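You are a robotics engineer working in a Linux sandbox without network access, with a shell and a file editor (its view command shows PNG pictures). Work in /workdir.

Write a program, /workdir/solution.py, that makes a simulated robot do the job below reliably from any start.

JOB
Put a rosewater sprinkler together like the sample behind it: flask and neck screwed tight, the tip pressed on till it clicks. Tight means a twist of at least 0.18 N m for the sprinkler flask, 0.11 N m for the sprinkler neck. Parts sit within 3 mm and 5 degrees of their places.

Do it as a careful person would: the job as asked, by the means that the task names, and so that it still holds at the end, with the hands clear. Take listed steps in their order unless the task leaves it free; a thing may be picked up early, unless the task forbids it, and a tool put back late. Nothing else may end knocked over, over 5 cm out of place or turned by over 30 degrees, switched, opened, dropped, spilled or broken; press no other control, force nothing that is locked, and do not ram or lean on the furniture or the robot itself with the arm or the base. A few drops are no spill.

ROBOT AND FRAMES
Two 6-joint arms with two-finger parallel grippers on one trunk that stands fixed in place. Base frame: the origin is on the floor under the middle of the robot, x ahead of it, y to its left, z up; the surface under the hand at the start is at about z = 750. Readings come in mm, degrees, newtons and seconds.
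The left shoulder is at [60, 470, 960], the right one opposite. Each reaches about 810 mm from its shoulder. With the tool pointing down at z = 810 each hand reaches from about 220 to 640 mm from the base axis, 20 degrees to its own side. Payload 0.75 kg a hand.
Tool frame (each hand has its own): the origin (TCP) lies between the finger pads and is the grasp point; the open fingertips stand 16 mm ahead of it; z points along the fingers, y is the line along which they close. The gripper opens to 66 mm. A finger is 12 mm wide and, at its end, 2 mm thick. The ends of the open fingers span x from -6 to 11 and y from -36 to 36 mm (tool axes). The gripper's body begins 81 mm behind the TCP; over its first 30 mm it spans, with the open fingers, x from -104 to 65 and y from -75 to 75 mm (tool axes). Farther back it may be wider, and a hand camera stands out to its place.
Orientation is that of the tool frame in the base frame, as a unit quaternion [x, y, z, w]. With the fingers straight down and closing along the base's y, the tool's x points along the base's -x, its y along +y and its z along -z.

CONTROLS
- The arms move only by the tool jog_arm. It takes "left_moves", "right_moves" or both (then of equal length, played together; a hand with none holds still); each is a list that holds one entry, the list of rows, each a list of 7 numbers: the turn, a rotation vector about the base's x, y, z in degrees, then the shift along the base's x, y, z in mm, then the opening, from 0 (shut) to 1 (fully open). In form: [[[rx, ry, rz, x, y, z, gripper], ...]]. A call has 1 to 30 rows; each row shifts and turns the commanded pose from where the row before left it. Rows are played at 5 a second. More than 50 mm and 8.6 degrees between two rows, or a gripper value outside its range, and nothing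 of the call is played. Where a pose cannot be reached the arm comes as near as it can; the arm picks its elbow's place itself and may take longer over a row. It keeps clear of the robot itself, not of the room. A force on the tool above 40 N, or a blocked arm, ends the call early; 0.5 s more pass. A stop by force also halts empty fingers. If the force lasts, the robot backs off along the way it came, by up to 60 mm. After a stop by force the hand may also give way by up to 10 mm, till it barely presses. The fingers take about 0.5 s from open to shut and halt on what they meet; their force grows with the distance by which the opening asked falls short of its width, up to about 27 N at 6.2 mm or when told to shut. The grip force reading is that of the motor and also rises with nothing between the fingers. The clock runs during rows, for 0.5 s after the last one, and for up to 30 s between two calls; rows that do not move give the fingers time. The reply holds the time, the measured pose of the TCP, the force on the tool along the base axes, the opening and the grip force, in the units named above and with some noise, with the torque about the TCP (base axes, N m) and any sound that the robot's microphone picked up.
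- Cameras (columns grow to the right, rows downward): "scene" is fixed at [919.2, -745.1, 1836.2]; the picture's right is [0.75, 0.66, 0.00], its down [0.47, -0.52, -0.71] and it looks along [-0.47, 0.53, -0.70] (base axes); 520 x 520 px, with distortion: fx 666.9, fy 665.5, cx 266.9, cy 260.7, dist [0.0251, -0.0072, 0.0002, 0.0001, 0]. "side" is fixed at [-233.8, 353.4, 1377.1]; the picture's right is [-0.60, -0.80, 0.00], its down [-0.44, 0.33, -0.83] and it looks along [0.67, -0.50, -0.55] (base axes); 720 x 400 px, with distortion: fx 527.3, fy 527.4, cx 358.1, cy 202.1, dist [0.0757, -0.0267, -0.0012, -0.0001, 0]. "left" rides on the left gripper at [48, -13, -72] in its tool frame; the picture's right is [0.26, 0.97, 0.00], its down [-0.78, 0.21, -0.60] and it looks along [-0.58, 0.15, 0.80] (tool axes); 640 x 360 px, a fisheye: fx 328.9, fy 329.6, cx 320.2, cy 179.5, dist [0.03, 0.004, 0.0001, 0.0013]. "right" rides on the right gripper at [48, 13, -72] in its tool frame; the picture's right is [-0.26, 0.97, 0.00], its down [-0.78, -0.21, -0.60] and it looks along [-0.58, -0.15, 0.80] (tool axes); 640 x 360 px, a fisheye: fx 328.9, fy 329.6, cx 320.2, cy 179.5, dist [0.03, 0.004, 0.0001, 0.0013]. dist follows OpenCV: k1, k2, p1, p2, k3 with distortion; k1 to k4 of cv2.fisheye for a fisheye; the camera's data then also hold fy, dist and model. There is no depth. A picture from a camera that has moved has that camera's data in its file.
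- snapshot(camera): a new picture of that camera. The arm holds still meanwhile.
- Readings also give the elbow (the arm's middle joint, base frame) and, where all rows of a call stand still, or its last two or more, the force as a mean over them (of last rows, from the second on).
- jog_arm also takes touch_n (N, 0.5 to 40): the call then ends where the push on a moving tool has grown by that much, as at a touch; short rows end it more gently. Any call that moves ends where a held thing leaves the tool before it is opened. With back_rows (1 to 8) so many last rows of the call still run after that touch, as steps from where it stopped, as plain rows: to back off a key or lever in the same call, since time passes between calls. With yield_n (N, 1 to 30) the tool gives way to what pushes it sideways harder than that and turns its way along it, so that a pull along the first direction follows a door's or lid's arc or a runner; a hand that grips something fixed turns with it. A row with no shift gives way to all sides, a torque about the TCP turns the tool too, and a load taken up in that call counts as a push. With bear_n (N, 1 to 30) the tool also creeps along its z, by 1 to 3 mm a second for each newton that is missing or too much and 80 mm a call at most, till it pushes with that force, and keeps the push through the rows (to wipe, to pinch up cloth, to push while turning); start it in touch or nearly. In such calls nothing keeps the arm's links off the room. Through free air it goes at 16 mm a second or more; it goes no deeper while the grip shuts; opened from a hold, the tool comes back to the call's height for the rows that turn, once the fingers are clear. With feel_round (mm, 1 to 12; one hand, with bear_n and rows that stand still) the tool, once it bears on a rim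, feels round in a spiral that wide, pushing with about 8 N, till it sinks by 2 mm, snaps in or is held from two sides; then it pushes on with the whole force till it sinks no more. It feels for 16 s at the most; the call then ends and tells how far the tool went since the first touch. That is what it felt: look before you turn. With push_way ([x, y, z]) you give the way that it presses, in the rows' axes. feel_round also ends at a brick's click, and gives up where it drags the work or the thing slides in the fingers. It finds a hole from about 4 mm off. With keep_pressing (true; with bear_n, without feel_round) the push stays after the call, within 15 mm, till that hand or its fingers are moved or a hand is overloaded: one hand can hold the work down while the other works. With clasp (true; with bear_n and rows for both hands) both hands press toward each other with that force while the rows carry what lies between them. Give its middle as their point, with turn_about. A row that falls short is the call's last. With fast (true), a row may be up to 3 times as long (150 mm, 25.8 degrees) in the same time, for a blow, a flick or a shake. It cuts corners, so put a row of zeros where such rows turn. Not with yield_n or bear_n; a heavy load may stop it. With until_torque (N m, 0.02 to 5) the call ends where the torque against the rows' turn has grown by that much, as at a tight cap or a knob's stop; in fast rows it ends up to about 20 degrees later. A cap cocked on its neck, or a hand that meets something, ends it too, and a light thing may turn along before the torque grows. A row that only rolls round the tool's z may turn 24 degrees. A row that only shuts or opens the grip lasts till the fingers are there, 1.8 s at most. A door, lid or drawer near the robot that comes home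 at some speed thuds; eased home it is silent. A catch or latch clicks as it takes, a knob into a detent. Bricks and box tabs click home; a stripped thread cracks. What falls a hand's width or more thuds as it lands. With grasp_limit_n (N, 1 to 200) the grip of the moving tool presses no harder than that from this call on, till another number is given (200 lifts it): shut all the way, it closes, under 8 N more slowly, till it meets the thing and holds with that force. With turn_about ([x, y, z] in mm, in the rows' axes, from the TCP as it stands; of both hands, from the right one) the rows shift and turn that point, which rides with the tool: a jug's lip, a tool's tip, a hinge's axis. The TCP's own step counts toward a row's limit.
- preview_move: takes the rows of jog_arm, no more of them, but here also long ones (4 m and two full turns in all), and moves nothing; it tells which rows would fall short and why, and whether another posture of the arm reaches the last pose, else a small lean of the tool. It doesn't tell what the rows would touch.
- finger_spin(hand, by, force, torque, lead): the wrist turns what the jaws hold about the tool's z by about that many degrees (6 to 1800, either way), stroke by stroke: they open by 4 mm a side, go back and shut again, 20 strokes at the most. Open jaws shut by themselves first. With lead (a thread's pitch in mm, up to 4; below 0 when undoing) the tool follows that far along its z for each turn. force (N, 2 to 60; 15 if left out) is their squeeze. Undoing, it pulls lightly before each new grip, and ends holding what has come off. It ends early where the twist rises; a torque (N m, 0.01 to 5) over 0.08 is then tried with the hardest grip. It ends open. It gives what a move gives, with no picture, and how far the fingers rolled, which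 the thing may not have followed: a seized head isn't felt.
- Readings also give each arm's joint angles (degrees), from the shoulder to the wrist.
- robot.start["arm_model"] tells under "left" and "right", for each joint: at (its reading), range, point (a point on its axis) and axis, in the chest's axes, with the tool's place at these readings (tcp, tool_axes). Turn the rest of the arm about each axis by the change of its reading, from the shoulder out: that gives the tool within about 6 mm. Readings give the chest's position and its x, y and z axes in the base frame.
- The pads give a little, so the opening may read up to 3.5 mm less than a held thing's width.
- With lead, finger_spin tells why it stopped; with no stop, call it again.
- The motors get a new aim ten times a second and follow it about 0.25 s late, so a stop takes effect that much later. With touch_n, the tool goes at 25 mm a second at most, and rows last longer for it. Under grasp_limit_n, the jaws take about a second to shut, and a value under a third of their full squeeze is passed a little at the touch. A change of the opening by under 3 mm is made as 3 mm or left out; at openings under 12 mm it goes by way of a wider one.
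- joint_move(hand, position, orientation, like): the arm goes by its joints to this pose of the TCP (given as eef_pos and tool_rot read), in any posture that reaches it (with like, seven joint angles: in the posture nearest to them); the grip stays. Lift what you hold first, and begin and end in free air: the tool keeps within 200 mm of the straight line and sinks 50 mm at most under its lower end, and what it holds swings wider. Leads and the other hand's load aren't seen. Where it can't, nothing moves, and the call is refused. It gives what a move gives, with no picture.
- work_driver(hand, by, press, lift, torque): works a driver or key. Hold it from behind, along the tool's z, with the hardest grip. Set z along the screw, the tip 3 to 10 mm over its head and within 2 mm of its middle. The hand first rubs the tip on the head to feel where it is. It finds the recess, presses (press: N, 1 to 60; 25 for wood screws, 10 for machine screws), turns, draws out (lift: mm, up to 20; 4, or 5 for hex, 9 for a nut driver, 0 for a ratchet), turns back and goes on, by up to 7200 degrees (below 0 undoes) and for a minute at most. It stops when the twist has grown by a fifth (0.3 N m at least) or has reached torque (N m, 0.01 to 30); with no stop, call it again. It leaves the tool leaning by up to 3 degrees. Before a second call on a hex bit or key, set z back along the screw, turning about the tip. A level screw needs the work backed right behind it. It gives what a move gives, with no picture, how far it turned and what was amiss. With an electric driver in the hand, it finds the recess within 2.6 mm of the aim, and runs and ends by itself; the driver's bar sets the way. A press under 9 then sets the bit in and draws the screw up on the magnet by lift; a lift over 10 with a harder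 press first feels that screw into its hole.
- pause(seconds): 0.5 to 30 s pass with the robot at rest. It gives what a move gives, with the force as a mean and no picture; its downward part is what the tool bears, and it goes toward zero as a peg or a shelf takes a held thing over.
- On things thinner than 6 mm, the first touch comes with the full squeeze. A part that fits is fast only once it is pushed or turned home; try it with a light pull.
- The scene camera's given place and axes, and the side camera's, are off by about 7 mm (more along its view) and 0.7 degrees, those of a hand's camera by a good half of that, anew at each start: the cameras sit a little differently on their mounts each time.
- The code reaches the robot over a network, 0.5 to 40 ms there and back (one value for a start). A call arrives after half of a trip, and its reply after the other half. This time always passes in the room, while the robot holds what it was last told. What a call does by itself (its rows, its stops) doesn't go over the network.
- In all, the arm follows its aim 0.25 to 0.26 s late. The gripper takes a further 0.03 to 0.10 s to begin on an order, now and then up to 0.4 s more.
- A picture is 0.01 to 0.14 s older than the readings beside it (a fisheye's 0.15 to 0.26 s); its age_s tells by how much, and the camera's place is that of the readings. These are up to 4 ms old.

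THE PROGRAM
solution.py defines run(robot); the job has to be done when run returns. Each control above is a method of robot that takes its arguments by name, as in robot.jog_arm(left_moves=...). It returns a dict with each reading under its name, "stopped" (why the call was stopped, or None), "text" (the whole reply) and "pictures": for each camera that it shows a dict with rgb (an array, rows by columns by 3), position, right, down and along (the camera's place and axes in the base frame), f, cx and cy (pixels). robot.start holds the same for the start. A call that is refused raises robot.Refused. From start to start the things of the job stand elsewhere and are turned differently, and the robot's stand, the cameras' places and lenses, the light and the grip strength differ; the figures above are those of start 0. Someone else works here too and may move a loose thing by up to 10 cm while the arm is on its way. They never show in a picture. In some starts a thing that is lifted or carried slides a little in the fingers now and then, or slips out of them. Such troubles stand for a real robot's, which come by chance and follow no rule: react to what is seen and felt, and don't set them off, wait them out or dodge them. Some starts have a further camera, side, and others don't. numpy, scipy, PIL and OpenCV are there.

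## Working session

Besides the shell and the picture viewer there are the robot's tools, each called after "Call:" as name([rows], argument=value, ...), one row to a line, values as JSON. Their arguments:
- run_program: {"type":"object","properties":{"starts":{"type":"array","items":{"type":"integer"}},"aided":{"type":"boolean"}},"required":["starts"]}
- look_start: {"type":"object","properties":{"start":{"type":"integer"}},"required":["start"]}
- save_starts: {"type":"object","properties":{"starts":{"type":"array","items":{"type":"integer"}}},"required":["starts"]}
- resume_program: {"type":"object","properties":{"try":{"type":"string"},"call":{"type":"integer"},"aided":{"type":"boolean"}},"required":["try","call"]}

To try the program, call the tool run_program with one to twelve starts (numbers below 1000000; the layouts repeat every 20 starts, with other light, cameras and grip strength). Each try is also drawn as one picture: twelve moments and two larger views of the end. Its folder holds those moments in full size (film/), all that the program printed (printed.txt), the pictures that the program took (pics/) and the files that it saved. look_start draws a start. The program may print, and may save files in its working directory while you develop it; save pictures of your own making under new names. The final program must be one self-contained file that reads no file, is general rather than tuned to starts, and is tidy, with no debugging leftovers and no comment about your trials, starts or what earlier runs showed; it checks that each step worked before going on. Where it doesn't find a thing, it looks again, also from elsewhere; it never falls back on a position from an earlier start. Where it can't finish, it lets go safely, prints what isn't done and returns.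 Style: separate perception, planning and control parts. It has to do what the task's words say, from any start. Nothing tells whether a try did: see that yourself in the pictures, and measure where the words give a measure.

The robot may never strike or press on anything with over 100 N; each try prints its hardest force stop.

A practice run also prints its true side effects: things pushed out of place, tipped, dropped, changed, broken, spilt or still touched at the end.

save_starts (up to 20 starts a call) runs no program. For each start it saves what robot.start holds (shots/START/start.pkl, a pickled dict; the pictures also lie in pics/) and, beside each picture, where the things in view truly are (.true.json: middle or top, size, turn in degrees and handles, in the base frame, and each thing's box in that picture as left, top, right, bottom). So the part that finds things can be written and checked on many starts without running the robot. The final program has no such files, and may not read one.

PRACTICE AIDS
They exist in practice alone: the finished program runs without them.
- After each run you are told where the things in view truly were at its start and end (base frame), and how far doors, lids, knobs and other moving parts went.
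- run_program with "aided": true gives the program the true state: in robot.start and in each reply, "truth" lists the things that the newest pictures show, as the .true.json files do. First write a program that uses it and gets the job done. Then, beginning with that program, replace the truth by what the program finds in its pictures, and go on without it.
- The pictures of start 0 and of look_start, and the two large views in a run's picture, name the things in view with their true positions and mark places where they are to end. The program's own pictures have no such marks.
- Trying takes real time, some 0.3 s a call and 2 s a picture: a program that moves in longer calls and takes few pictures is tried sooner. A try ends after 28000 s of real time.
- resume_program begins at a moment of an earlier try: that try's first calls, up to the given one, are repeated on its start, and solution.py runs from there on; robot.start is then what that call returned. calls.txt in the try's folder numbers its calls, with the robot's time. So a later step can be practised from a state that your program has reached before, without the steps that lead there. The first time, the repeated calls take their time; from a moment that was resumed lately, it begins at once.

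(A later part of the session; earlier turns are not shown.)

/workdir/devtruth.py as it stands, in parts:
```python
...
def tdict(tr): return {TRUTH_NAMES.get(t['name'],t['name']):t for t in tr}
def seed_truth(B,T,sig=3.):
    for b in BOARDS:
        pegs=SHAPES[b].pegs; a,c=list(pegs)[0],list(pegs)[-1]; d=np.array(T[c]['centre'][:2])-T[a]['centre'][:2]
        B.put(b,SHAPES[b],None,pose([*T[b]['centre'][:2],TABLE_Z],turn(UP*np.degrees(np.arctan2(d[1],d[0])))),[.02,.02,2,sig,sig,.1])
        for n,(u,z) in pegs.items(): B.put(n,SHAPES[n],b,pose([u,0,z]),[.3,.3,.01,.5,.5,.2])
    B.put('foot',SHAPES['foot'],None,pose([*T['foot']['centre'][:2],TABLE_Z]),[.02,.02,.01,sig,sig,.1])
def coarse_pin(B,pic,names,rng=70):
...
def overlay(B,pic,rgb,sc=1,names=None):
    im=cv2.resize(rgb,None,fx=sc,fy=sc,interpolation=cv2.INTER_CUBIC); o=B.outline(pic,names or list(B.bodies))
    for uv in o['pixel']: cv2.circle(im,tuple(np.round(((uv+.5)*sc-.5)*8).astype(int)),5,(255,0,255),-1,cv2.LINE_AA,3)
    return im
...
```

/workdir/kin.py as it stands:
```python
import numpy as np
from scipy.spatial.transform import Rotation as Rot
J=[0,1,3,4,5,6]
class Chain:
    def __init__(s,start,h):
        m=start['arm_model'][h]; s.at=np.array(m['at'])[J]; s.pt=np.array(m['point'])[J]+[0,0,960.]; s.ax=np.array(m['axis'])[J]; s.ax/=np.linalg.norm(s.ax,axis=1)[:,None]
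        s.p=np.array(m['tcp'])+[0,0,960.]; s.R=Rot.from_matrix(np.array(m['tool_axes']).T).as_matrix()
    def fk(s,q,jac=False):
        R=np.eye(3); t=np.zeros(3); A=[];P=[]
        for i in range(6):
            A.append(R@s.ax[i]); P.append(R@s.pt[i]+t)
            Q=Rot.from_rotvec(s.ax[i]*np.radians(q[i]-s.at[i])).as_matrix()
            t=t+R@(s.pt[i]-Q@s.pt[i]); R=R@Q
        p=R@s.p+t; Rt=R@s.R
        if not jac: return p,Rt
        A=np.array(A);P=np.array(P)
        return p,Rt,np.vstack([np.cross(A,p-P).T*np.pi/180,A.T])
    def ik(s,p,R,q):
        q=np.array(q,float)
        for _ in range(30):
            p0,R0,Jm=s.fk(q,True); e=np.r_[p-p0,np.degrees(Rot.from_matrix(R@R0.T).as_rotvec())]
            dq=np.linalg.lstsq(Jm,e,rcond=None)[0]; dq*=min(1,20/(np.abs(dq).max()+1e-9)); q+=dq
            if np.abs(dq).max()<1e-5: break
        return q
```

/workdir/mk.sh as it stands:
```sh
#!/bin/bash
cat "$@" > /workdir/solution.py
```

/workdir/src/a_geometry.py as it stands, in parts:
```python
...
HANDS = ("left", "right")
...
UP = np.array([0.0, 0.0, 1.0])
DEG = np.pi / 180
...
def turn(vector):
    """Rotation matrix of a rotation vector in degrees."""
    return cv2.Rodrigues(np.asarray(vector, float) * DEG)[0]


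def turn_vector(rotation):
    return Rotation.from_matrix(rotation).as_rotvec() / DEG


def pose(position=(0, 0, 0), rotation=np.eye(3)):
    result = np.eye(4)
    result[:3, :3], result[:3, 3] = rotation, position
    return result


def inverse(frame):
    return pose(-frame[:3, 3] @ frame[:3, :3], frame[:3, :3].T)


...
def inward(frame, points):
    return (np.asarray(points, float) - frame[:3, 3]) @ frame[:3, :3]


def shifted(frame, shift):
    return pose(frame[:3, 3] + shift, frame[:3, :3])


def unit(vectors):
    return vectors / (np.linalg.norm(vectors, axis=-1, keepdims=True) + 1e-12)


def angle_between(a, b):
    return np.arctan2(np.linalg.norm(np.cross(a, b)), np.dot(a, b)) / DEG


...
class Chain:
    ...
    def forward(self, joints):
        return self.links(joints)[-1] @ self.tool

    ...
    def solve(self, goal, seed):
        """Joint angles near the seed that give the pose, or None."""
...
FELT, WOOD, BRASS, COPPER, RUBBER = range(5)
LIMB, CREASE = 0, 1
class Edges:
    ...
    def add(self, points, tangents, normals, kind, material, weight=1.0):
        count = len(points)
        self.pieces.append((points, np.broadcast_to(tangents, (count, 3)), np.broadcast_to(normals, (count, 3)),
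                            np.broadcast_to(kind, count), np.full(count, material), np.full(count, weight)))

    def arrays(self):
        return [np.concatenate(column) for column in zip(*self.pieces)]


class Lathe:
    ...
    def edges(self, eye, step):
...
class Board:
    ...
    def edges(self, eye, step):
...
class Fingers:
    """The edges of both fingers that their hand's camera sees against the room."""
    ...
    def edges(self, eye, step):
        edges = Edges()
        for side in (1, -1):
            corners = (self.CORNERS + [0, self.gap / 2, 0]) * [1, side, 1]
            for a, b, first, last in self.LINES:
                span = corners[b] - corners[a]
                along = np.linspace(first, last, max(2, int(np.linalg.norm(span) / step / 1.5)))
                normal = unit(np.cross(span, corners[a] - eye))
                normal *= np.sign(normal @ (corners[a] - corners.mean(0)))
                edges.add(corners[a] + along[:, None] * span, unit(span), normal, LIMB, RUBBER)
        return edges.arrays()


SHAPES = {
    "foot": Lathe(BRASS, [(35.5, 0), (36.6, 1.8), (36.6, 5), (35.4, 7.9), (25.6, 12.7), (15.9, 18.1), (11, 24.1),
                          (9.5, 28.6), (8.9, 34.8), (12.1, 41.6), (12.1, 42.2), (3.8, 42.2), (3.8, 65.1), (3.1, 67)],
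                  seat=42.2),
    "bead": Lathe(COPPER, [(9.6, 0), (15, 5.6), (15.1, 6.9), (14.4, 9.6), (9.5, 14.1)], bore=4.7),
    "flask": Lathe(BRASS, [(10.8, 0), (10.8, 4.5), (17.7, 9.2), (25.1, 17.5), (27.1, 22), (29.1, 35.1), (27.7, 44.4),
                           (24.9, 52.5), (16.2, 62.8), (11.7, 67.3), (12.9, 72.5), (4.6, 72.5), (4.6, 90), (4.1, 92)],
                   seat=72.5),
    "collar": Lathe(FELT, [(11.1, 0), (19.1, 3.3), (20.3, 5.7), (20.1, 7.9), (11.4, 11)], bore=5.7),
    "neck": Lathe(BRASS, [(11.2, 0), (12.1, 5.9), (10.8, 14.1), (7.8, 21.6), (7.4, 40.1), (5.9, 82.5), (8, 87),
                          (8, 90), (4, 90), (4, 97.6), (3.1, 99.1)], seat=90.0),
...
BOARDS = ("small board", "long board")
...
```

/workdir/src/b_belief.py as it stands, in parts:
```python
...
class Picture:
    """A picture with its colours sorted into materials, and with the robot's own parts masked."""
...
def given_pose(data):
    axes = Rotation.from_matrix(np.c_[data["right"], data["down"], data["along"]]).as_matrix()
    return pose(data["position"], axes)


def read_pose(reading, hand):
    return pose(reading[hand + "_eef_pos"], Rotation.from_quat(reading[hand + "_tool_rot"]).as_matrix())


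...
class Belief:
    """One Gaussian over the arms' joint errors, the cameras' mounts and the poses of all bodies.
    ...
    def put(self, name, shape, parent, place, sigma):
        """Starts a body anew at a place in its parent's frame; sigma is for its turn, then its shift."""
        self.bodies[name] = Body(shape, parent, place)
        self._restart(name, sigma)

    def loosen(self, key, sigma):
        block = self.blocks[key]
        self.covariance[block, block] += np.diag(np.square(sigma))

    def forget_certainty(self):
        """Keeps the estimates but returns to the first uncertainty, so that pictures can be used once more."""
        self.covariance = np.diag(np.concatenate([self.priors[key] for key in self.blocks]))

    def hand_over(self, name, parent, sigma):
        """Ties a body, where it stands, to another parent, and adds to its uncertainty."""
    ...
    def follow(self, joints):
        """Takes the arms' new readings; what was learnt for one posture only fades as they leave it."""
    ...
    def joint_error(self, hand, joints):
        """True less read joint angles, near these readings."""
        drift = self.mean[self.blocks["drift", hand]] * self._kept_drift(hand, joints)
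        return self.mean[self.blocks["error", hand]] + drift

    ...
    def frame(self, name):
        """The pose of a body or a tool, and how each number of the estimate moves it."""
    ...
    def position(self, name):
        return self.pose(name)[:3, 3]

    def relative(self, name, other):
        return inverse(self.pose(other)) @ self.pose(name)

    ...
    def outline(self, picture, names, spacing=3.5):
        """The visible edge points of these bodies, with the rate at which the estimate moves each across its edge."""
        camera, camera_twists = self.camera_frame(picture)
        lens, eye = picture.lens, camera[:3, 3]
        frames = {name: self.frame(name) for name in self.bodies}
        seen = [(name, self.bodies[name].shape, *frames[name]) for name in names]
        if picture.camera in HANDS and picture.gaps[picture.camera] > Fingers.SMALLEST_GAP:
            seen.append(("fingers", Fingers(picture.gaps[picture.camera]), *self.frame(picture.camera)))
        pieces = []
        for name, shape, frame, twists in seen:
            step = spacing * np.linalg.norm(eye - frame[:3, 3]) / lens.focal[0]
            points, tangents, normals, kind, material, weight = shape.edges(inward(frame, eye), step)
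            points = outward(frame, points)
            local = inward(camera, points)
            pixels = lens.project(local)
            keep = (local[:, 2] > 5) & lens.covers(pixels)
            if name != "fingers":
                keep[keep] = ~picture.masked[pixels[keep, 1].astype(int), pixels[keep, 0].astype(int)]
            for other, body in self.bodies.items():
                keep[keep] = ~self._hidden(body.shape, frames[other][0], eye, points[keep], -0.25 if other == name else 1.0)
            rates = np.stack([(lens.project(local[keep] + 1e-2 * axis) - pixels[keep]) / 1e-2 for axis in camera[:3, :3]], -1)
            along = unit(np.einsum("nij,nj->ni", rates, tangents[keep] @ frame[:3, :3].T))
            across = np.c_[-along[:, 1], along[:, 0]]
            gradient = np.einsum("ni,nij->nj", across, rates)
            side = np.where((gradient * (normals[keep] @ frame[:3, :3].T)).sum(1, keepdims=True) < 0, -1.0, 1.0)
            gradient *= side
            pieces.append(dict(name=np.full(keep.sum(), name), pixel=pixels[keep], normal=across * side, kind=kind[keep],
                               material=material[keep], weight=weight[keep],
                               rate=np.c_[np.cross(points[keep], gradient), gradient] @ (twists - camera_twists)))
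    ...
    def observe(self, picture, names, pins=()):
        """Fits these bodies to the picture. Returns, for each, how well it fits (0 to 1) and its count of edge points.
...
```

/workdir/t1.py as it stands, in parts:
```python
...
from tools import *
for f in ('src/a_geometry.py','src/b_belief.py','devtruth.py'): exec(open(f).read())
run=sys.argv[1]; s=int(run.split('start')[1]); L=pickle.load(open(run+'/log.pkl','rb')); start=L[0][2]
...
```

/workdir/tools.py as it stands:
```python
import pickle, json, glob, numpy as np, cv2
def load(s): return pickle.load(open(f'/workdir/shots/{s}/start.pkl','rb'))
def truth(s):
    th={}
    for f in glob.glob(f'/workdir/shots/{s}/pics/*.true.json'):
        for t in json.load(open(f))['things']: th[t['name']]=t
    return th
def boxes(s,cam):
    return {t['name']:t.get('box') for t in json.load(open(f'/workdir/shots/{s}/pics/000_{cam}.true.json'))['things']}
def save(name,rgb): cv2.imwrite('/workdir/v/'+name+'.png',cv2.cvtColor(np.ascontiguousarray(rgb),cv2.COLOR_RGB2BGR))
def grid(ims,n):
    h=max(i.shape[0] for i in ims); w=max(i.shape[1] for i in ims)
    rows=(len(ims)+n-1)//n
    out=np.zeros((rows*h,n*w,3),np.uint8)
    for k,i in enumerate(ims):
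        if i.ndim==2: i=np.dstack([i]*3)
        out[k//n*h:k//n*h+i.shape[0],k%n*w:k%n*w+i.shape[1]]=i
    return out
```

View /workdir/v/a.png

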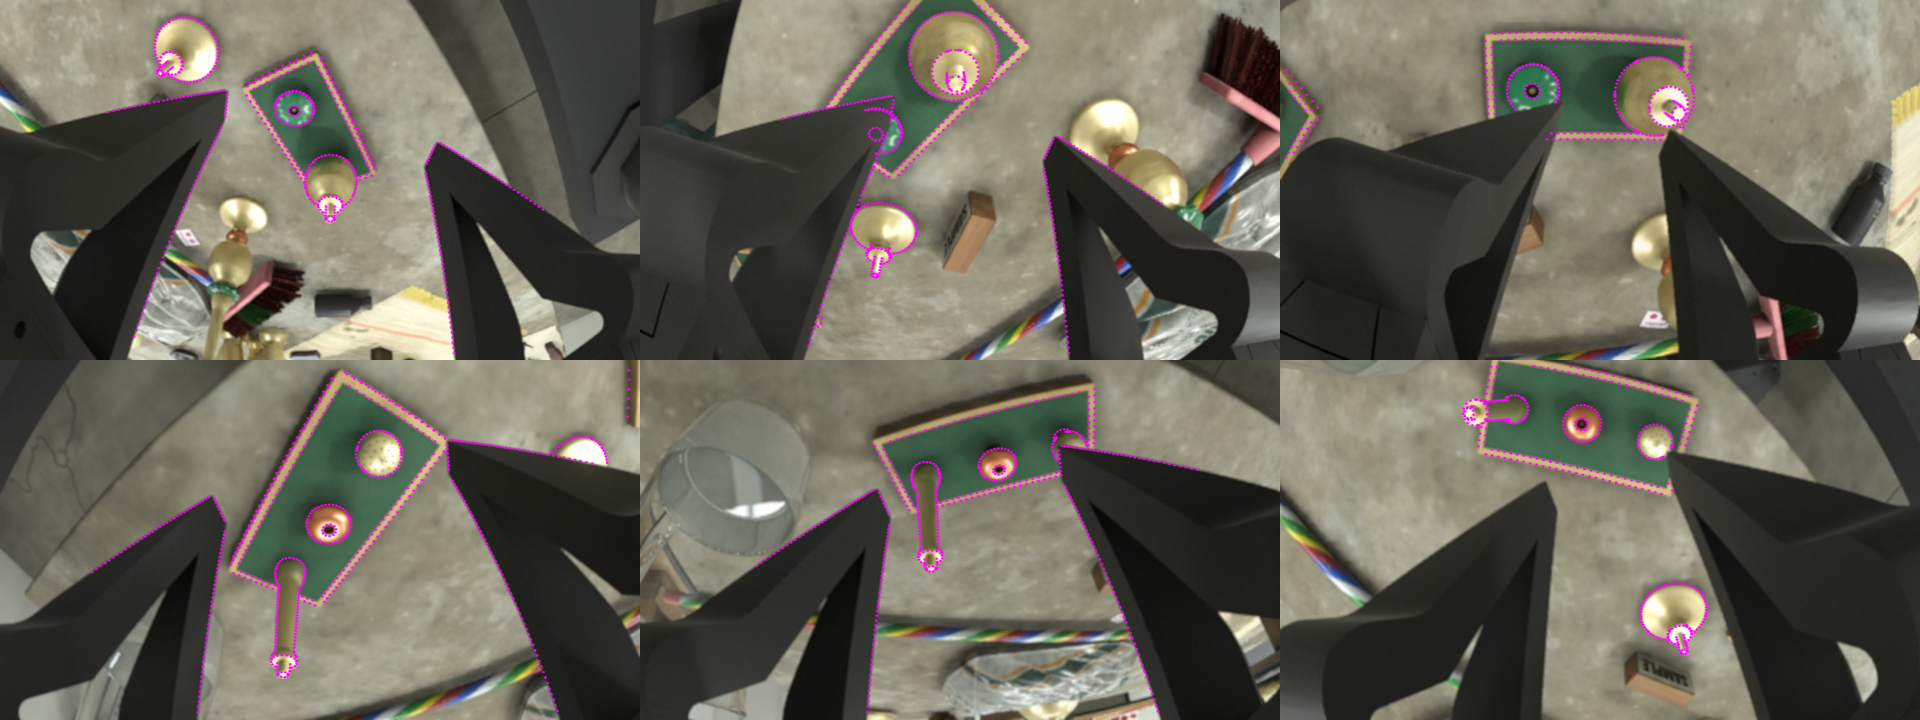

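```bash
cd /workdir && python3 - <<'E'
import re
s=open('src/a_geometry.py').read()
s=s.replace('''                edges.add(corners[a] + along[:, None] * span, unit(span), normal, LIMB, RUBBER)
        return edges.arrays()
''','''                edges.add(corners[a] + along[:, None] * span, unit(span), normal, LIMB, RUBBER)
        return edges.arrays()

    def hides(self, eye, points):
        rays, hidden = unit(points - eye), np.zeros(len(points), bool)
        for side in (1, -1):
            corners = (self.CORNERS + [0, self.gap / 2, 0]) * [1, side, 1]
            behind = np.maximum(points[:, 1] * side, eye[1] * side) > self.gap / 2
            for a, b, _, _ in self.LINES:
                normal = unit(np.cross(corners[b] - corners[a], corners[a] - eye))
                behind &= rays @ normal * np.sign(normal @ (corners[a] - corners.mean(0))) < 0.012
            hidden |= behind
        return hidden
''')
open('src/a_geometry.py','w').write(s)
s=open('src/b_belief.py').read()
s=s.replace('''        if picture.camera in HANDS and picture.gaps[picture.camera] > Fingers.SMALLEST_GAP:
            seen.append(("fingers", Fingers(picture.gaps[picture.camera]), *self.frame(picture.camera)))
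''','''        fingers = None
        if picture.camera in HANDS:
            fingers, (tool, tool_twists) = Fingers(picture.gaps[picture.camera]), self.frame(picture.camera)
            if fingers.gap > Fingers.SMALLEST_GAP:
                seen.append(("fingers", fingers, tool, tool_twists))
''')
s=s.replace('''.astype(int)]
            for other''','''.astype(int)]
                if fingers:
                    keep &= ~fingers.hides(inward(tool, eye), inward(tool, points))
            for other''')
open('src/b_belief.py','w').write(s)
E
cat > dev2.py <<'E'

import pickle
def tool_axes(heading,tilt=0.,roll=0.):
    return turn(UP*heading)@turn([0,-tilt,0])@np.diag([-1.,1,-1])@turn(UP*roll)
class Rig:
    def __init__(s,robot):
        s.robot=robot; s.last=robot.start; s.log=[('start',{},robot.start)]; s.B=Belief(robot.start); s.T={}
        s.cmd={h:read_pose(s.last,h) for h in HANDS}; s.g={h:min(1.,s.last[h+'_finger_gap']/66) for h in HANDS}; s.dir={h:np.zeros(6) for h in HANDS}; s.q={}; s.take(s.last); s.n=0
    def take(s,r):
        if 'truth' in r: s.T.update(tdict(r['truth']))
        if 'left_eef_pos' not in r: return
        s.last=r
        for h in HANDS:
            ch=s.B.chains[h]; q=ch.solve(read_pose(r,h),np.array(r[h+'_joint angles'])[ch.MOVING]); s.q[h]=q
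        s.B.follow(s.q)
    def call(s,name,**k):
        r=getattr(s.robot,name)(**k); s.log.append((name,k,{a:b for a,b in r.items() if a!='pictures'})); s.take(r); return r
    def rows(s,h,goal,step=40,astep=8):
        c=s.cmd[h]; d=goal[:3,3]-c[:3,3]; w=turn_vector(goal[:3,:3]@c[:3,:3].T); n=int(max(1,np.ceil(np.linalg.norm(d)/step),np.ceil(np.linalg.norm(w)/astep))); s.cmd[h]=goal
        return [[*map(float,w/n),*map(float,d/n),float(s.g[h])] for _ in range(n)]
    def play(s,h,rows,tail=0,**k):
        rows=rows+[[0,0,0,0,0,0,float(s.g[h])]]*tail
        while rows:
            r=s.call('jog_arm',**{h+'_moves':[rows[:30]]},**k); rows=rows[30:]
            if r['stopped']: break
        return r
    def qfor(s,h,T):
        ch=s.B.chains[h]; q=ch.solve(T,s.q[h]); return None if q is None else q-s.B.joint_error(h,q-s.B.joint_error(h,s.q[h]))
    FR=np.array([.2,.95,.4,.3,.3,.3]); 
    def go(s,h,T,step=40,tail=1,fine=False,**k):
        ch=s.B.chains[h]; q=s.qfor(h,T); assert q is not None,('unreachable',h,T)
        qc=ch.solve(s.cmd[h],s.q[h]); d=q-s.q[h]; new=np.where(np.abs(d)>.04,np.sign(d),s.dir[h])
        if qc is None: qc=s.q[h]
        lag=qc-s.q[h]+s.FR*(new-s.dir[h]); s.dir[h]=new
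        r=s.play(h,s.rows(h,ch.forward(q+lag),step),tail,**k); return r
    def err(s,h,T): A=s.B.pose(h); return np.r_[A[:3,3]-T[:3,3],turn_vector(A[:3,:3]@T[:3,:3].T)]
    def settle(s,h,T,n=3,tag=''):
        for i in range(n):
            s.go(h,T); e=s.err(h,T); print('   ',tag,i,e,s.q[h]-s.qfor(h,T))
            if np.linalg.norm(e[:2])<.5 and abs(e[2])<1.5 and np.abs(e[3:]).max()<.6: break
    def grip(s,h,g,tail=2,**k): s.g[h]=g; return s.play(h,[],tail,**k)
    def show(s,h,tag=''):
        L=s.last; A=s.B.pose(h); print(tag,h,'#%d'%(len(s.log)-1),'pos',A[:3,3],'lag',s.cmd[h][:3,3]-L[h+'_eef_pos'],'roll %.1f'%s.q[h][5],'F',L[h+'_force'],'T',L[h+'_torque'],'gap',L[h+'_finger_gap'],L[h+'_finger_force'],'stop',L['stopped'])
    def extra(s): return ' | '.join(l for l in s.last['text'].split('\n') if not l.startswith(('left_','right_','clock','chest')))
    def look(s,h,coarse=False,names=None,tag=''):
        B=s.B; r=s.call('snapshot',camera=h); d=r['pictures'][h]
        if h in HANDS: s.q[h]=B.chains[h].solve(given_pose(d)@inverse(B.mounts[h]),s.q[h]); B.follow(s.q)
        pic=Picture(h,d,dict(s.q),{g:s.last[g+'_finger_gap'] for g in HANDS}); pins=[]
        if coarse:
            for b in BOARDS: pins+=coarse_pin(B,pic,[b,*SHAPES[b].pegs])
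        fit=B.observe(pic,list(B.bodies) if names is None else names,pins); s.n+=1
        print('  look',s.n,h,tag,' '.join('%s:%.2f'%(k[:4],v[0]) for k,v in fit.items() if v[1]>5))
        cv2.imwrite('o%02d.png'%s.n,overlay(B,pic,d['rgb'])[...,::-1]); return pic
    def tr(s,*names):
        s.call('snapshot',camera='scene'); print('  truth',' '.join('%s %s yaw %d tilt %d z%s;'%(n,s.T[n]['centre'][:2],s.T[n]['yaw'],s.T[n]['tilt'],s.T[n]['foot_top_z']) for n in names))
    def dump(s): pickle.dump(s.log,open('log.pkl','wb'))
    def heading(s,h,p): d=p[:2]-s.B.chains[h].shoulder[:2]; return np.degrees(np.arctan2(d[1],d[0]))
    def view(s,h,p,dist,dyaw=0,tilt=0):
        R=tool_axes(s.heading(h,p),tilt,dyaw); v=R@[-np.sin(24*DEG),0,np.cos(24*DEG)]; return pose(p-v*dist-R@s.B.mounts[h][:3,3],R)
    def park(s,h): s.go(h,pose([250,300 if h=='left' else -300,1080],tool_axes(-30 if h=='left' else 30)))
    def survey(s):
        B=s.B; seed_truth(B,s.T); pics=[]
        for h in HANDS: s.park(h)
        for h,b in zip(HANDS,BOARDS):
            p=(2*B.position(b)+B.position('foot'))/3
            for i,(dist,dy,tl) in enumerate([(330,0,0),(300,35,15),(280,-35,0),(250,0,25)]):
                s.go(h,s.view(h,p,dist,dy,tl),tail=2); pics.append(s.look(h,i<2))
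            s.park(h)
        B.forget_certainty()
        for pic in pics: B.follow(pic.joints); B.observe(pic,list(B.bodies))
        B.follow(s.q)
        for h in HANDS: print(h,B.mean[B.blocks['error',h]],B.mean[B.blocks['mount',h]])
    GZ=dict(bead=12,collar=11,flask=38,neck=86,tip=19,foot=34)
    def pick(s,h,n,tilt=0,roll=0,gz=None,gx=0):
        B=s.B; sh=SHAPES[n]; gz=gz or s.GZ[n]; R=tool_axes(s.heading(h,B.position(n)),tilt,roll)
        def G(up): return pose(B.position(n)+UP*(gz+up)-R[:,0]*gx,R)
        clear=sh.height-gz+25
        s.g[h]=min(1,(2*sh.radius+24)/66); A=B.pose(h); s.go(h,pose([*G(0)[:2,3],max(930,G(clear+30)[2,3])],R)); s.go(h,G(clear+25),tail=2); s.look(h); s.go(h,G(clear),tail=2); s.look(h)
        s.go(h,G(6),step=15,tail=2); s.look(h); s.settle(h,G(0),3,'grasp'); s.grip(h,0,4); s.show(h,'gripped')
        B.hand_over(n,h,[1.5,1.5,.01,1,1,.7]); s.look(h); print('  in hand',B.relative(n,h)[:3,3],B.relative(n,h)[:3,2])
        A=B.pose(h); s.go(h,shifted(A,UP*25),step=8); s.show(h,'lifted'); B.loosen(n,[2,2,.01,.7,.7,.7]); s.go(h,shifted(A,UP*110),tail=2); s.look(h); print('  in hand',B.relative(n,h)[:3,3],B.relative(n,h)[:3,2])
    def over(s,h,n,base,z,R):
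        B=s.B; rel=B.relative(n,h); ax=R@rel[:3,2]; R=turn(unit(np.cross(ax,UP))*angle_between(ax,UP))@R
        return pose(B.position(base)+UP*z-R@rel[:3,3],R)
    def off(s,n,base): return s.B.position(n)-s.B.position(base)
E
cat > e5.py <<'E'
def run(robot):
    s=Rig(robot); B=s.B
    try:
        s.survey(); h='right'; s.pick(h,'bead',tilt=20)
        R=tool_axes(s.heading(h,B.position('foot')),20); s.go(h,s.over(h,'bead','foot',130,R)); s.go(h,s.over(h,'bead','foot',90,R),tail=2); s.look(h)
        s.go(h,s.over(h,'bead','foot',76,R),tail=2); s.look(h); s.settle(h,s.over(h,'bead','foot',71,R),3,'over'); s.look(h); print(s.off('bead','foot'))
        for z in (66,60,52,45):
            s.go(h,s.over(h,'bead','foot',z,R),step=4); s.show(h,z); print(s.off('bead','foot'))
        s.look(h); s.grip(h,.7,3); B.put('bead',SHAPES['bead'],'foot',pose([0,0,42.2]),[.3,.3,.01,.5,.5,.2]); B.loosen('foot',[0,0,0,1,1,0]); s.go(h,shifted(B.pose(h),UP*40),tail=2); s.look(h); s.go(h,shifted(B.pose(h),UP*100)); s.park(h); s.tr('bead','foot')
        h='left'; s.pick(h,'flask')
        R=tool_axes(s.heading(h,B.position('foot')),0,-90*0); s.go(h,s.over(h,'flask','foot',125,R),tail=2); s.look(h); s.go(h,s.over(h,'flask','foot',85,R),tail=2); s.look(h)
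        s.settle(h,s.over(h,'flask','foot',72,R),3,'over'); s.look(h); print(s.off('flask','foot')); s.show(h)
        s.go(h,s.over(h,'flask','foot',45,R),step=3,touch_n=5); s.show(h,'touch'); print(s.off('flask','foot'),s.extra()); s.tr('flask','foot')
    finally: s.dump()
E
./mk.sh src/a_geometry.py src/b_belief.py devtruth.py dev2.py e5.py
```

```text
(no output)
```

Call:
run_program(starts=[0], aided=true)

```text
start 0: the program crashed; ended at 61 s after 52 calls; force stops 1, the hardest at 40 N; side effects: none; picture: runs/006_start0/film.png
truly, at the start (base frame, mm): sprinkler foot middle [413.0, 57.0, 783.0], turned 80.0 degrees; copper bead middle [344.0, -173.0, 777.0], turned 89.0 degrees; green petal collar middle [376.0, 181.0, 775.0], turned 82.0 degrees; sprinkler flask middle [388.0, 270.0, 808.0], turned 82.0 degrees; sprinkler neck middle [343.0, -233.0, 811.0], turned 89.0 degrees; pierced sprinkler tip middle [344.0, -113.0, 776.0], turned 89.0 degrees; long peg board middle [344.0, -173.0, 764.0], turned -91.0 degrees; sample sign middle [511.0, 54.0, 769.0], turned -65.0 degrees; water jug middle [400.0, -400.0, 855.0], turned -70.0 degrees; small peg board middle [382.0, 226.0, 764.0], turned -98.0 degrees; sample sprinkler middle [674.0, 107.0, 879.0], turned 65.0 degrees
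truly, at the end (base frame, mm): sprinkler foot middle [413.0, 55.0, 783.0], turned 80.0 degrees; copper bead middle [413.0, 55.0, 799.0], turned 100.0 degrees; green petal collar middle [376.0, 181.0, 775.0], turned 82.0 degrees; sprinkler flask middle [388.0, 270.0, 808.0], turned 82.0 degrees; sprinkler neck middle [342.0, -234.0, 811.0], turned 90.0 degrees; pierced sprinkler tip middle [342.0, -114.0, 776.0], turned 89.0 degrees; sample sign middle [511.0, 54.0, 769.0], turned -65.0 degrees; small peg board middle [382.0, 226.0, 764.0], turned -98.0 degrees; sample sprinkler middle [674.0, 107.0, 879.0], turned 65.0 degrees; long peg board middle [342.0, -174.0, 764.0], turned -90.0 degrees; white paper wrapper middle [721.0, 222.0, 751.0], its own corners [[725.0, 197.0, 750.0], [744.0, 233.0, 750.0], [717.0, 247.0, 750.0], [699.0, 212.0, 750.0]], 100% lying open; red and green broom middle [765.0, -71.0, 774.0], turned 16.0 degrees
28.4 26.7 stop None
  look 13 right  smal:0.46 long:0.52 bead:0.48 tip:0.32 foot:0.18
  in hand [7.22 0.1  9.9 ] [-0.28 -0.   -0.96]
  look 14 right  smal:0.50 coll:0.15 bead:0.05 foot:0.30
  look 15 right  smal:0.52 coll:0.08 bead:0.18 foot:0.34
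    over 0 [-0.51  3.13  9.35  0.77 -0.19  0.4 ] [ 0.09 -0.55 -0.6   0.38  0.4  -0.39]
    over 1 [ 0.89 -2.56 -2.92 -0.35 -0.16 -0.35] [-0.07 -0.17  0.85 -0.44 -0.48  0.37]
    over 2 [-2.15  2.22  1.43  0.09  0.35  0.62] [ 0.12  0.29 -0.87  0.52  0.71 -0.6 ]
  look 16 right  smal:0.55 coll:0.20 bead:0.22 foot:0.34
[-2.28  1.84 71.98]
66 right #45 pos [412.71  61.55 827.22] lag [ -9.51 -20.1  -46.26] roll 4.2 F [7.0, 12.1, 5.9] T [-0.2, 0.19, -0.04] gap 27.5 24.7 stop None
[-0.51  2.32 65.72]
60 right #46 pos [413.95  57.49 824.16] lag [ -9.57 -17.04 -44.51] roll 3.6 F [-8.8, -11.4, -0.2] T [0.19, -0.14, 0.02] gap 27.5 24.2 stop None
[ 0.7  -1.99 62.73]
52 right #47 pos [412.73  57.1  810.75] lag [-15.72 -13.68 -46.06] roll 4.5 F [0.6, -0.3, 2.6] T [-0.22, 0.09, 0.03] gap 27.5 24.2 stop None
[-0.69 -2.24 49.32]
45 right #48 pos [413.56  58.83 807.81] lag [-12.5  -10.96 -42.84] roll 3.1 F [-9.3, -13.1, 1.4] T [-0.14, 0.01, 0.01] gap 27.5 24.1 stop None
[ 0.35 -0.57 46.35]
  look 17 right  smal:0.37 bead:0.06 foot:0.25
  look 18 right  smal:0.57 coll:0.19 bead:0.61 foot:0.38 fing:0.61
Traceback (most recent call last):
  File "solution.py", line 747, in run
    s.look(h); s.grip(h,.7,3); B.put('bead',SHAPES['bead'],'foot',pose([0,0,42.2]),[.3,.3,.01,.5,.5,.2]); B.loosen('foot',[0,0,0,1,1,0]); s.go(h,shifted(B.pose(h),UP*40),tail=2); s.look(h); s.go(h,shifted(B.pose(h),UP*100)); s.park(h); s.tr('bead','foot')
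                                                                                                                                                                                              ~~~~^^^^^^^^^^^^^^^^^^^^^^^^^^^^^
  File "solution.py", line 684, in go
    ch=s.B.chains[h]; q=s.qfor(h,T); assert q is not None,('unreachable',h,T)
                                            ^^^^^^^^^^^^^
AssertionError: ('unreachable', 'right', array([[ -0.53,  -0.83,   0.16, 416.97],
       [ -0.8 ,   0.55,   0.24,  64.23],
       [ -0.29,   0.  ,  -0.96, 947.48],
       [  0.  ,   0.  ,   0.  ,   1.  ]]))
```

```bash
cd /workdir && head -32 runs/006_start0/printed.txt; cat > ov.py <<'E'
import sys; from tools import *
run=sys.argv[1]; ims=[cv2.imread('runs/%s/o%02d.png'%(run,int(i)))[...,::-1] for i in sys.argv[2:]]; save('a',grid(ims,2 if len(ims)<5 else 3))
E
python3 ov.py 006_start0 11 12 13 14 16 17; python3 - <<'E'
import pickle
L=pickle.load(open('/workdir/runs/006_start0/log.pkl','rb'))
for i,(n,k,r) in enumerate(L):
    x=[l for l in r['text'].split('\n') if not l.startswith(('left_','right_','clock','chest','truth'))]
    if n!='snapshot' and i and (r['stopped'] or len(' '.join(x))>60): print(i,r['stopped'],' | '.join(x)[:330])
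E
```

```text
  look 1 left  smal:0.49 coll:0.16 flas:0.36 foot:0.30 fing:0.65
  look 2 left  smal:0.47 coll:0.11 flas:0.41 long:0.43 neck:0.42 bead:0.52 tip:0.43 foot:0.33 fing:0.61
  look 3 left  smal:0.49 coll:0.16 flas:0.39 long:0.54 foot:0.52 fing:0.65
  look 4 left  smal:0.54 coll:0.16 flas:0.40 foot:0.33 fing:0.71
  look 5 right  smal:0.44 coll:0.10 flas:0.41 long:0.54 neck:0.33 bead:0.68 tip:0.27 foot:0.26 fing:0.64
  look 6 right  smal:0.44 coll:0.17 flas:0.30 long:0.49 neck:0.43 bead:0.64 tip:0.30 fing:0.59
  look 7 right  smal:0.43 coll:0.13 flas:0.24 long:0.55 bead:0.67 tip:0.35 foot:0.33 fing:0.61
  look 8 right  smal:0.31 long:0.54 neck:0.42 bead:0.62 tip:0.28 foot:0.37 fing:0.64
left [-0.17 -0.    0.2  -0.46  0.36 -2.65] [-0.7   0.47 -0.06 -3.1  -0.51  0.66]
right [-1.79 -0.3   0.48  3.69  1.81 -4.05] [ 0.06 -0.14  0.4  -1.58 -1.96  4.02]
  look 9 right  long:0.55 neck:0.42 bead:0.58 tip:0.21 foot:0.30 fing:0.63
  look 10 right  long:0.55 neck:0.06 bead:0.53 tip:0.20 foot:0.28 fing:0.61
  look 11 right  long:0.02 neck:0.01 bead:0.02 tip:0.01 foot:0.02 fing:0.59
    grasp 0 [ 3.52  3.42 14.23  1.04 -1.25 -0.55] [ 0.19 -2.04 -0.06 -1.68  0.49  2.25]
    grasp 1 [-0.14 -1.64  2.02  0.22 -0.59  0.73] [-0.17 -0.58  0.7   0.23 -0.69 -1.16]
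    grasp 2 [ 1.27  1.76  1.61  0.11 -0.08  0.61] [-0.08 -0.04 -0.4   0.98  0.3  -1.59]
gripped right #31 pos [ 341.59 -171.1   783.29] lag [-16.38 -15.66 -55.01] roll 3.7 F [-1.9, -1.9, 8.4] T [-0.41, 0.01, -0.01] gap 28.4 26.8 stop None
  look 12 right  long:0.48 neck:0.06 bead:0.36
  in hand [ 7.07 -0.06 10.14] [-0.34 -0.01 -0.94]
lifted right #33 pos [ 343.18 -170.41  804.71] lag [-10.26  -8.36 -38.47] roll 5.5 F [0.0, -0.2, -6.8] T [0.24, -0.12, -0.01] gap 28.4 26.7 stop None
  look 13 right  smal:0.46 long:0.52 bead:0.48 tip:0.32 foot:0.18
  in hand [7.22 0.1  9.9 ] [-0.28 -0.   -0.96]
  look 14 right  smal:0.50 coll:0.15 bead:0.05 foot:0.30
  look 15 right  smal:0.52 coll:0.08 bead:0.18 foot:0.34
    over 0 [-0.51  3.13  9.35  0.77 -0.19  0.4 ] [ 0.09 -0.55 -0.6   0.38  0.4  -0.39]
    over 1 [ 0.89 -2.56 -2.92 -0.35 -0.16 -0.35] [-0.07 -0.17  0.85 -0.44 -0.48  0.37]
    over 2 [-2.15  2.22  1.43  0.09  0.35  0.62] [ 0.12  0.29 -0.87  0.52  0.71 -0.6 ]
  look 16 right  smal:0.55 coll:0.20 bead:0.22 foot:0.34
[-2.28  1.84 71.98]
66 right #45 pos [412.71  61.55 827.22] lag [ -9.51 -20.1  -46.26] roll 4.2 F [7.0, 12.1, 5.9] T [-0.2, 0.19, -0.04] gap 27.5 24.7 stop None
[-0.51  2.32 65.72]
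60 right #46 pos [413.95  57.49 824.16] lag [ -9.57 -17.04 -44.51] roll 3.6 F [-8.8, -11.4, -0.2] T [0.19, -0.14, 0.02] gap 27.5 24.2 stop None
1 None left joints allow a turn about the tool's z of: [180.0, -160.0]
2 None right joints allow a turn about the tool's z of: [160.0, -180.0]
3 None left joints allow a turn about the tool's z of: [170.0, -170.0]
5 None left joints allow a turn about the tool's z of: [120.0, -220.0]
7 None left joints allow a turn about the tool's z of: [210.0, -130.0]
9 None left joints allow a turn about the tool's z of: [170.0, -180.0]
11 None left joints allow a turn about the tool's z of: [190.0, -150.0]
12 None right joints allow a turn about the tool's z of: [170.0, -170.0]
14 None right joints allow a turn about the tool's z of: [130.0, -220.0]
16 None right joints allow a turn about the tool's z of: [210.0, -130.0]
18 None right joints allow a turn about the tool's z of: [180.0, -170.0]
20 None right joints allow a turn about the tool's z of: [150.0, -190.0]
21 None right joints allow a turn about the tool's z of: [170.0, -170.0]
22 None right joints allow a turn about the tool's z of: [170.0, -180.0]
24 None right joints allow a turn about the tool's z of: [170.0, -180.0]
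26 stopped in row 4 (right hand): the force on the tool passed its limit at 40 N (the readings are from after the stop); the commanded pose is now the measured one right joints allow a turn about the tool's z of: [170.0, -180.0] | stops so far: 1, the hardest at 40 N | stopped in row 4 (right hand): the force on the tool passed its limit at 40 N (the readings are from after the stop); the commanded pose is now the measured one
28 None right joints allow a turn about the tool's z of: [170.0, -180.0] | stops so far: 1, the hardest at 40 N
29 None right joints allow a turn about the tool's z of: [170.0, -180.0] | stops so far: 1, the hardest at 40 N
30 None right joints allow a turn about the tool's z of: [170.0, -180.0] | stops so far: 1, the hardest at 40 N
31 None right joints allow a turn about the tool's z of: [170.0, -180.0] | stops so far: 1, the hardest at 40 N
33 None right joints allow a turn about the tool's z of: [170.0, -180.0] | stops so far: 1, the hardest at 40 N
34 None right joints allow a turn about the tool's z of: [170.0, -180.0] | stops so far: 1, the hardest at 40 N
36 None right joints allow a turn about the tool's z of: [170.0, -180.0] | stops so far: 1, the hardest at 40 N
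37 None right joints allow a turn about the tool's z of: [170.0, -170.0] | stops so far: 1, the hardest at 40 N
39 None right joints allow a turn about the tool's z of: [170.0, -180.0] | stops so far: 1, the hardest at 40 N
41 None right joints allow a turn about the tool's z of: [170.0, -170.0] | stops so far: 1, the hardest at 40 N
42 None right joints allow a turn about the tool's z of: [170.0, -180.0] | stops so far: 1, the hardest at 40 N
43 None right joints allow a turn about the tool's z of: [170.0, -170.0] | stops so far: 1, the hardest at 40 N
45 None right joints allow a turn about the tool's z of: [170.0, -180.0] | stops so far: 1, the hardest at 40 N
46 None right joints allow a turn about the tool's z of: [170.0, -170.0] | stops so far: 1, the hardest at 40 N
47 None right joints allow a turn about the tool's z of: [170.0, -180.0] | stops so far: 1, the hardest at 40 N
48 None right joints allow a turn about the tool's z of: [170.0, -170.0] | stops so far: 1, the hardest at 40 N
50 None right joints allow a turn about the tool's z of: [170.0, -170.0] | stops so far: 1, the hardest at 40 N
51 None right joints allow a turn about the tool's z of: [170.0, -180.0] | stops so far: 1, the hardest at 40 N
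```

View /workdir/v/a.png

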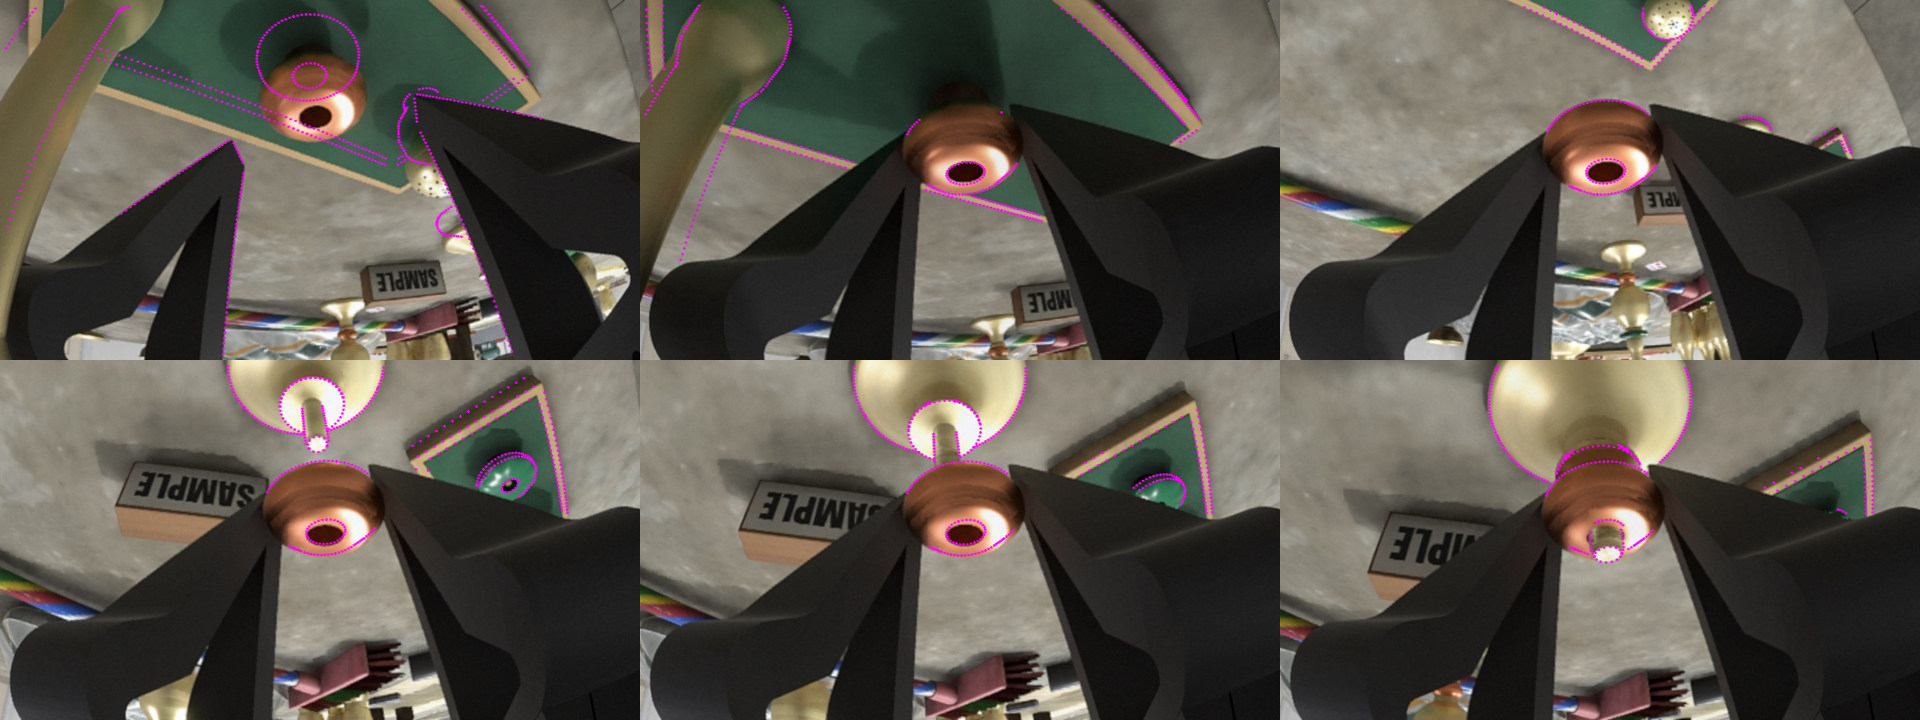

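```bash
cd /workdir && cat > e6.py <<'E'
def run(robot):
    s=Rig(robot); rng=np.random.default_rng(1); out=[]
    s.park('right'); h='left'; ch=s.B.chains[h]
    s.go(h,pose([380,40,930],tool_axes(-53)),tail=2); c0=ch.solve(s.cmd[h],s.q[h]); c=c0.copy()
    for i in range(260):
        if i<60: d=np.ones(6)*[.15,-.15,.15][i//15%2]*np.array([1,1,-1,1,1,1])
        elif i<100: d=np.zeros(6) if i%4 else rng.choice([-2,2],6)
        else: d=rng.choice([0,.1,.3,.6,1.5],6)*rng.choice([-1,1],6)
        if i>=60: d=np.where(np.abs(c+d-c0)>3,-d,d)
        c=c+d; r=s.play(h,s.rows(h,ch.forward(c)),0 if i<180 else 2); out.append(np.r_[r['clock'],c,s.q[h],r[h+'_force'],r[h+'_torque']])
    np.save('id.npy',out)
E
./mk.sh src/a_geometry.py src/b_belief.py devtruth.py dev2.py e6.py; cat an2.py | tail -18
```

```text
        q=np.array(r[h+'_joint angles'])[J]; p=np.array(r[h+'_eef_pos']); R=Rot.from_quat(r[h+'_tool_rot']).as_matrix()
        pf,Rf,Jm=ch.fk(q,True); qm=ch.ik(p,R,q); qc=ch.ik(c,C,q)
        Js=Jm.copy(); Js[:3]*=180/np.pi/1000
        tau=Js.T@np.r_[r[h+'_force'],r[h+'_torque']]
        out.append((qc,qm,q,tau,c,p))
    return [np.array(x) for x in zip(*out)]
def plot(series,w=900,h=150):
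    im=np.full((h,w,3),255,np.uint8); lo=min(np.min(s) for s in series); hi=max(np.max(s) for s in series)+1e-9
    for s,col in zip(series,[(255,0,0),(0,0,255),(0,150,0),(0,0,0),(200,120,0),(150,0,150)]):
        P=np.c_[np.linspace(40,w-1,len(s)),(hi-np.array(s))/(hi-lo)*(h-10)+5].astype(np.int32); cv2.polylines(im,[P],False,col,1,cv2.LINE_AA)
    cv2.putText(im,'%.2f'%hi,(0,12),0,.4,(0,0,0)); cv2.putText(im,'%.2f'%lo,(0,h-3),0,.4,(0,0,0)); im[-1]=0
    return im
if __name__=='__main__':
    from tools import *
    qc,qm,q,tau,c,p=series(sys.argv[1],sys.argv[2])
    ims=[]
    for j in range(6): ims+= [plot([qc[2:,j],qm[2:,j],q[2:,j]]),plot([tau[2:,j]],w=600)]
    save('a',np.vstack([np.hstack(ims[2*j:2*j+2]) for j in range(6)]))
```

Call:
run_program(starts=[0])

```text
start 0: the program ran to its end; ended at 232 s after 262 calls; force stops 0; side effects: none; picture: runs/007_start0/film.png
truly, at the start (base frame, mm): sprinkler foot middle [413.0, 57.0, 783.0], turned 80.0 degrees; copper bead middle [344.0, -173.0, 777.0], turned 89.0 degrees; green petal collar middle [376.0, 181.0, 775.0], turned 82.0 degrees; sprinkler flask middle [388.0, 270.0, 808.0], turned 82.0 degrees; sprinkler neck middle [343.0, -233.0, 811.0], turned 89.0 degrees; pierced sprinkler tip middle [344.0, -113.0, 776.0], turned 89.0 degrees; long peg board middle [344.0, -173.0, 764.0], turned -91.0 degrees; sample sign middle [511.0, 54.0, 769.0], turned -65.0 degrees; water jug middle [400.0, -400.0, 855.0], turned -70.0 degrees; small peg board middle [382.0, 226.0, 764.0], turned -98.0 degrees; sample sprinkler middle [674.0, 107.0, 879.0], turned 65.0 degrees
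truly, at the end (base frame, mm): sprinkler foot middle [413.0, 57.0, 783.0], turned 80.0 degrees; copper bead middle [344.0, -173.0, 777.0], turned 89.0 degrees; green petal collar middle [376.0, 181.0, 775.0], turned 82.0 degrees; sprinkler flask middle [388.0, 270.0, 808.0], turned 82.0 degrees; sprinkler neck middle [343.0, -233.0, 811.0], turned 89.0 degrees; pierced sprinkler tip middle [344.0, -113.0, 776.0], turned 89.0 degrees; sample sign middle [511.0, 54.0, 769.0], turned -65.0 degrees; small peg board middle [382.0, 226.0, 764.0], turned -98.0 degrees; long peg board middle [344.0, -173.0, 764.0], turned -91.0 degrees; water jug middle [400.0, -400.0, 855.0], turned -70.0 degrees; sample sprinkler middle [674.0, 107.0, 879.0], turned 65.0 degrees; white paper wrapper middle [721.0, 222.0, 751.0], its own corners [[725.0, 197.0, 750.0], [744.0, 233.0, 750.0], [717.0, 247.0, 750.0], [699.0, 212.0, 750.0]], 100% lying open
```

```bash
cd /workdir && cat >> tools.py <<'E'
def plot(series,w=900,h=150):
    im=np.full((h,w,3),255,np.uint8); lo=min(np.min(s) for s in series); hi=max(np.max(s) for s in series)+1e-9
    for s,col in zip(series,[(255,0,0),(0,0,255),(0,150,0),(0,0,0),(200,120,0),(150,0,150)]):
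        P=np.c_[np.linspace(40,w-1,len(s)),(hi-np.array(s))/(hi-lo)*(h-10)+5].astype(np.int32); cv2.polylines(im,[P],False,col,1,cv2.LINE_AA)
    cv2.putText(im,'%.2f'%hi,(0,12),0,.4,(0,0,0)); cv2.putText(im,'%.2f'%lo,(0,h-3),0,.4,(0,0,0)); im[-1]=0
    return im
E
python3 - <<'E'
from tools import *
D=np.load('/workdir/runs/007_start0/id.npy'); c=D[:,1:7]; q=D[:,7:13]
save('a',np.vstack([np.hstack([plot([c[:,j],q[:,j]],w=1000,h=160),plot([c[:,j]-q[:,j]],w=900,h=160)]) for j in range(6)]))
E
```

```text
(no output)
```

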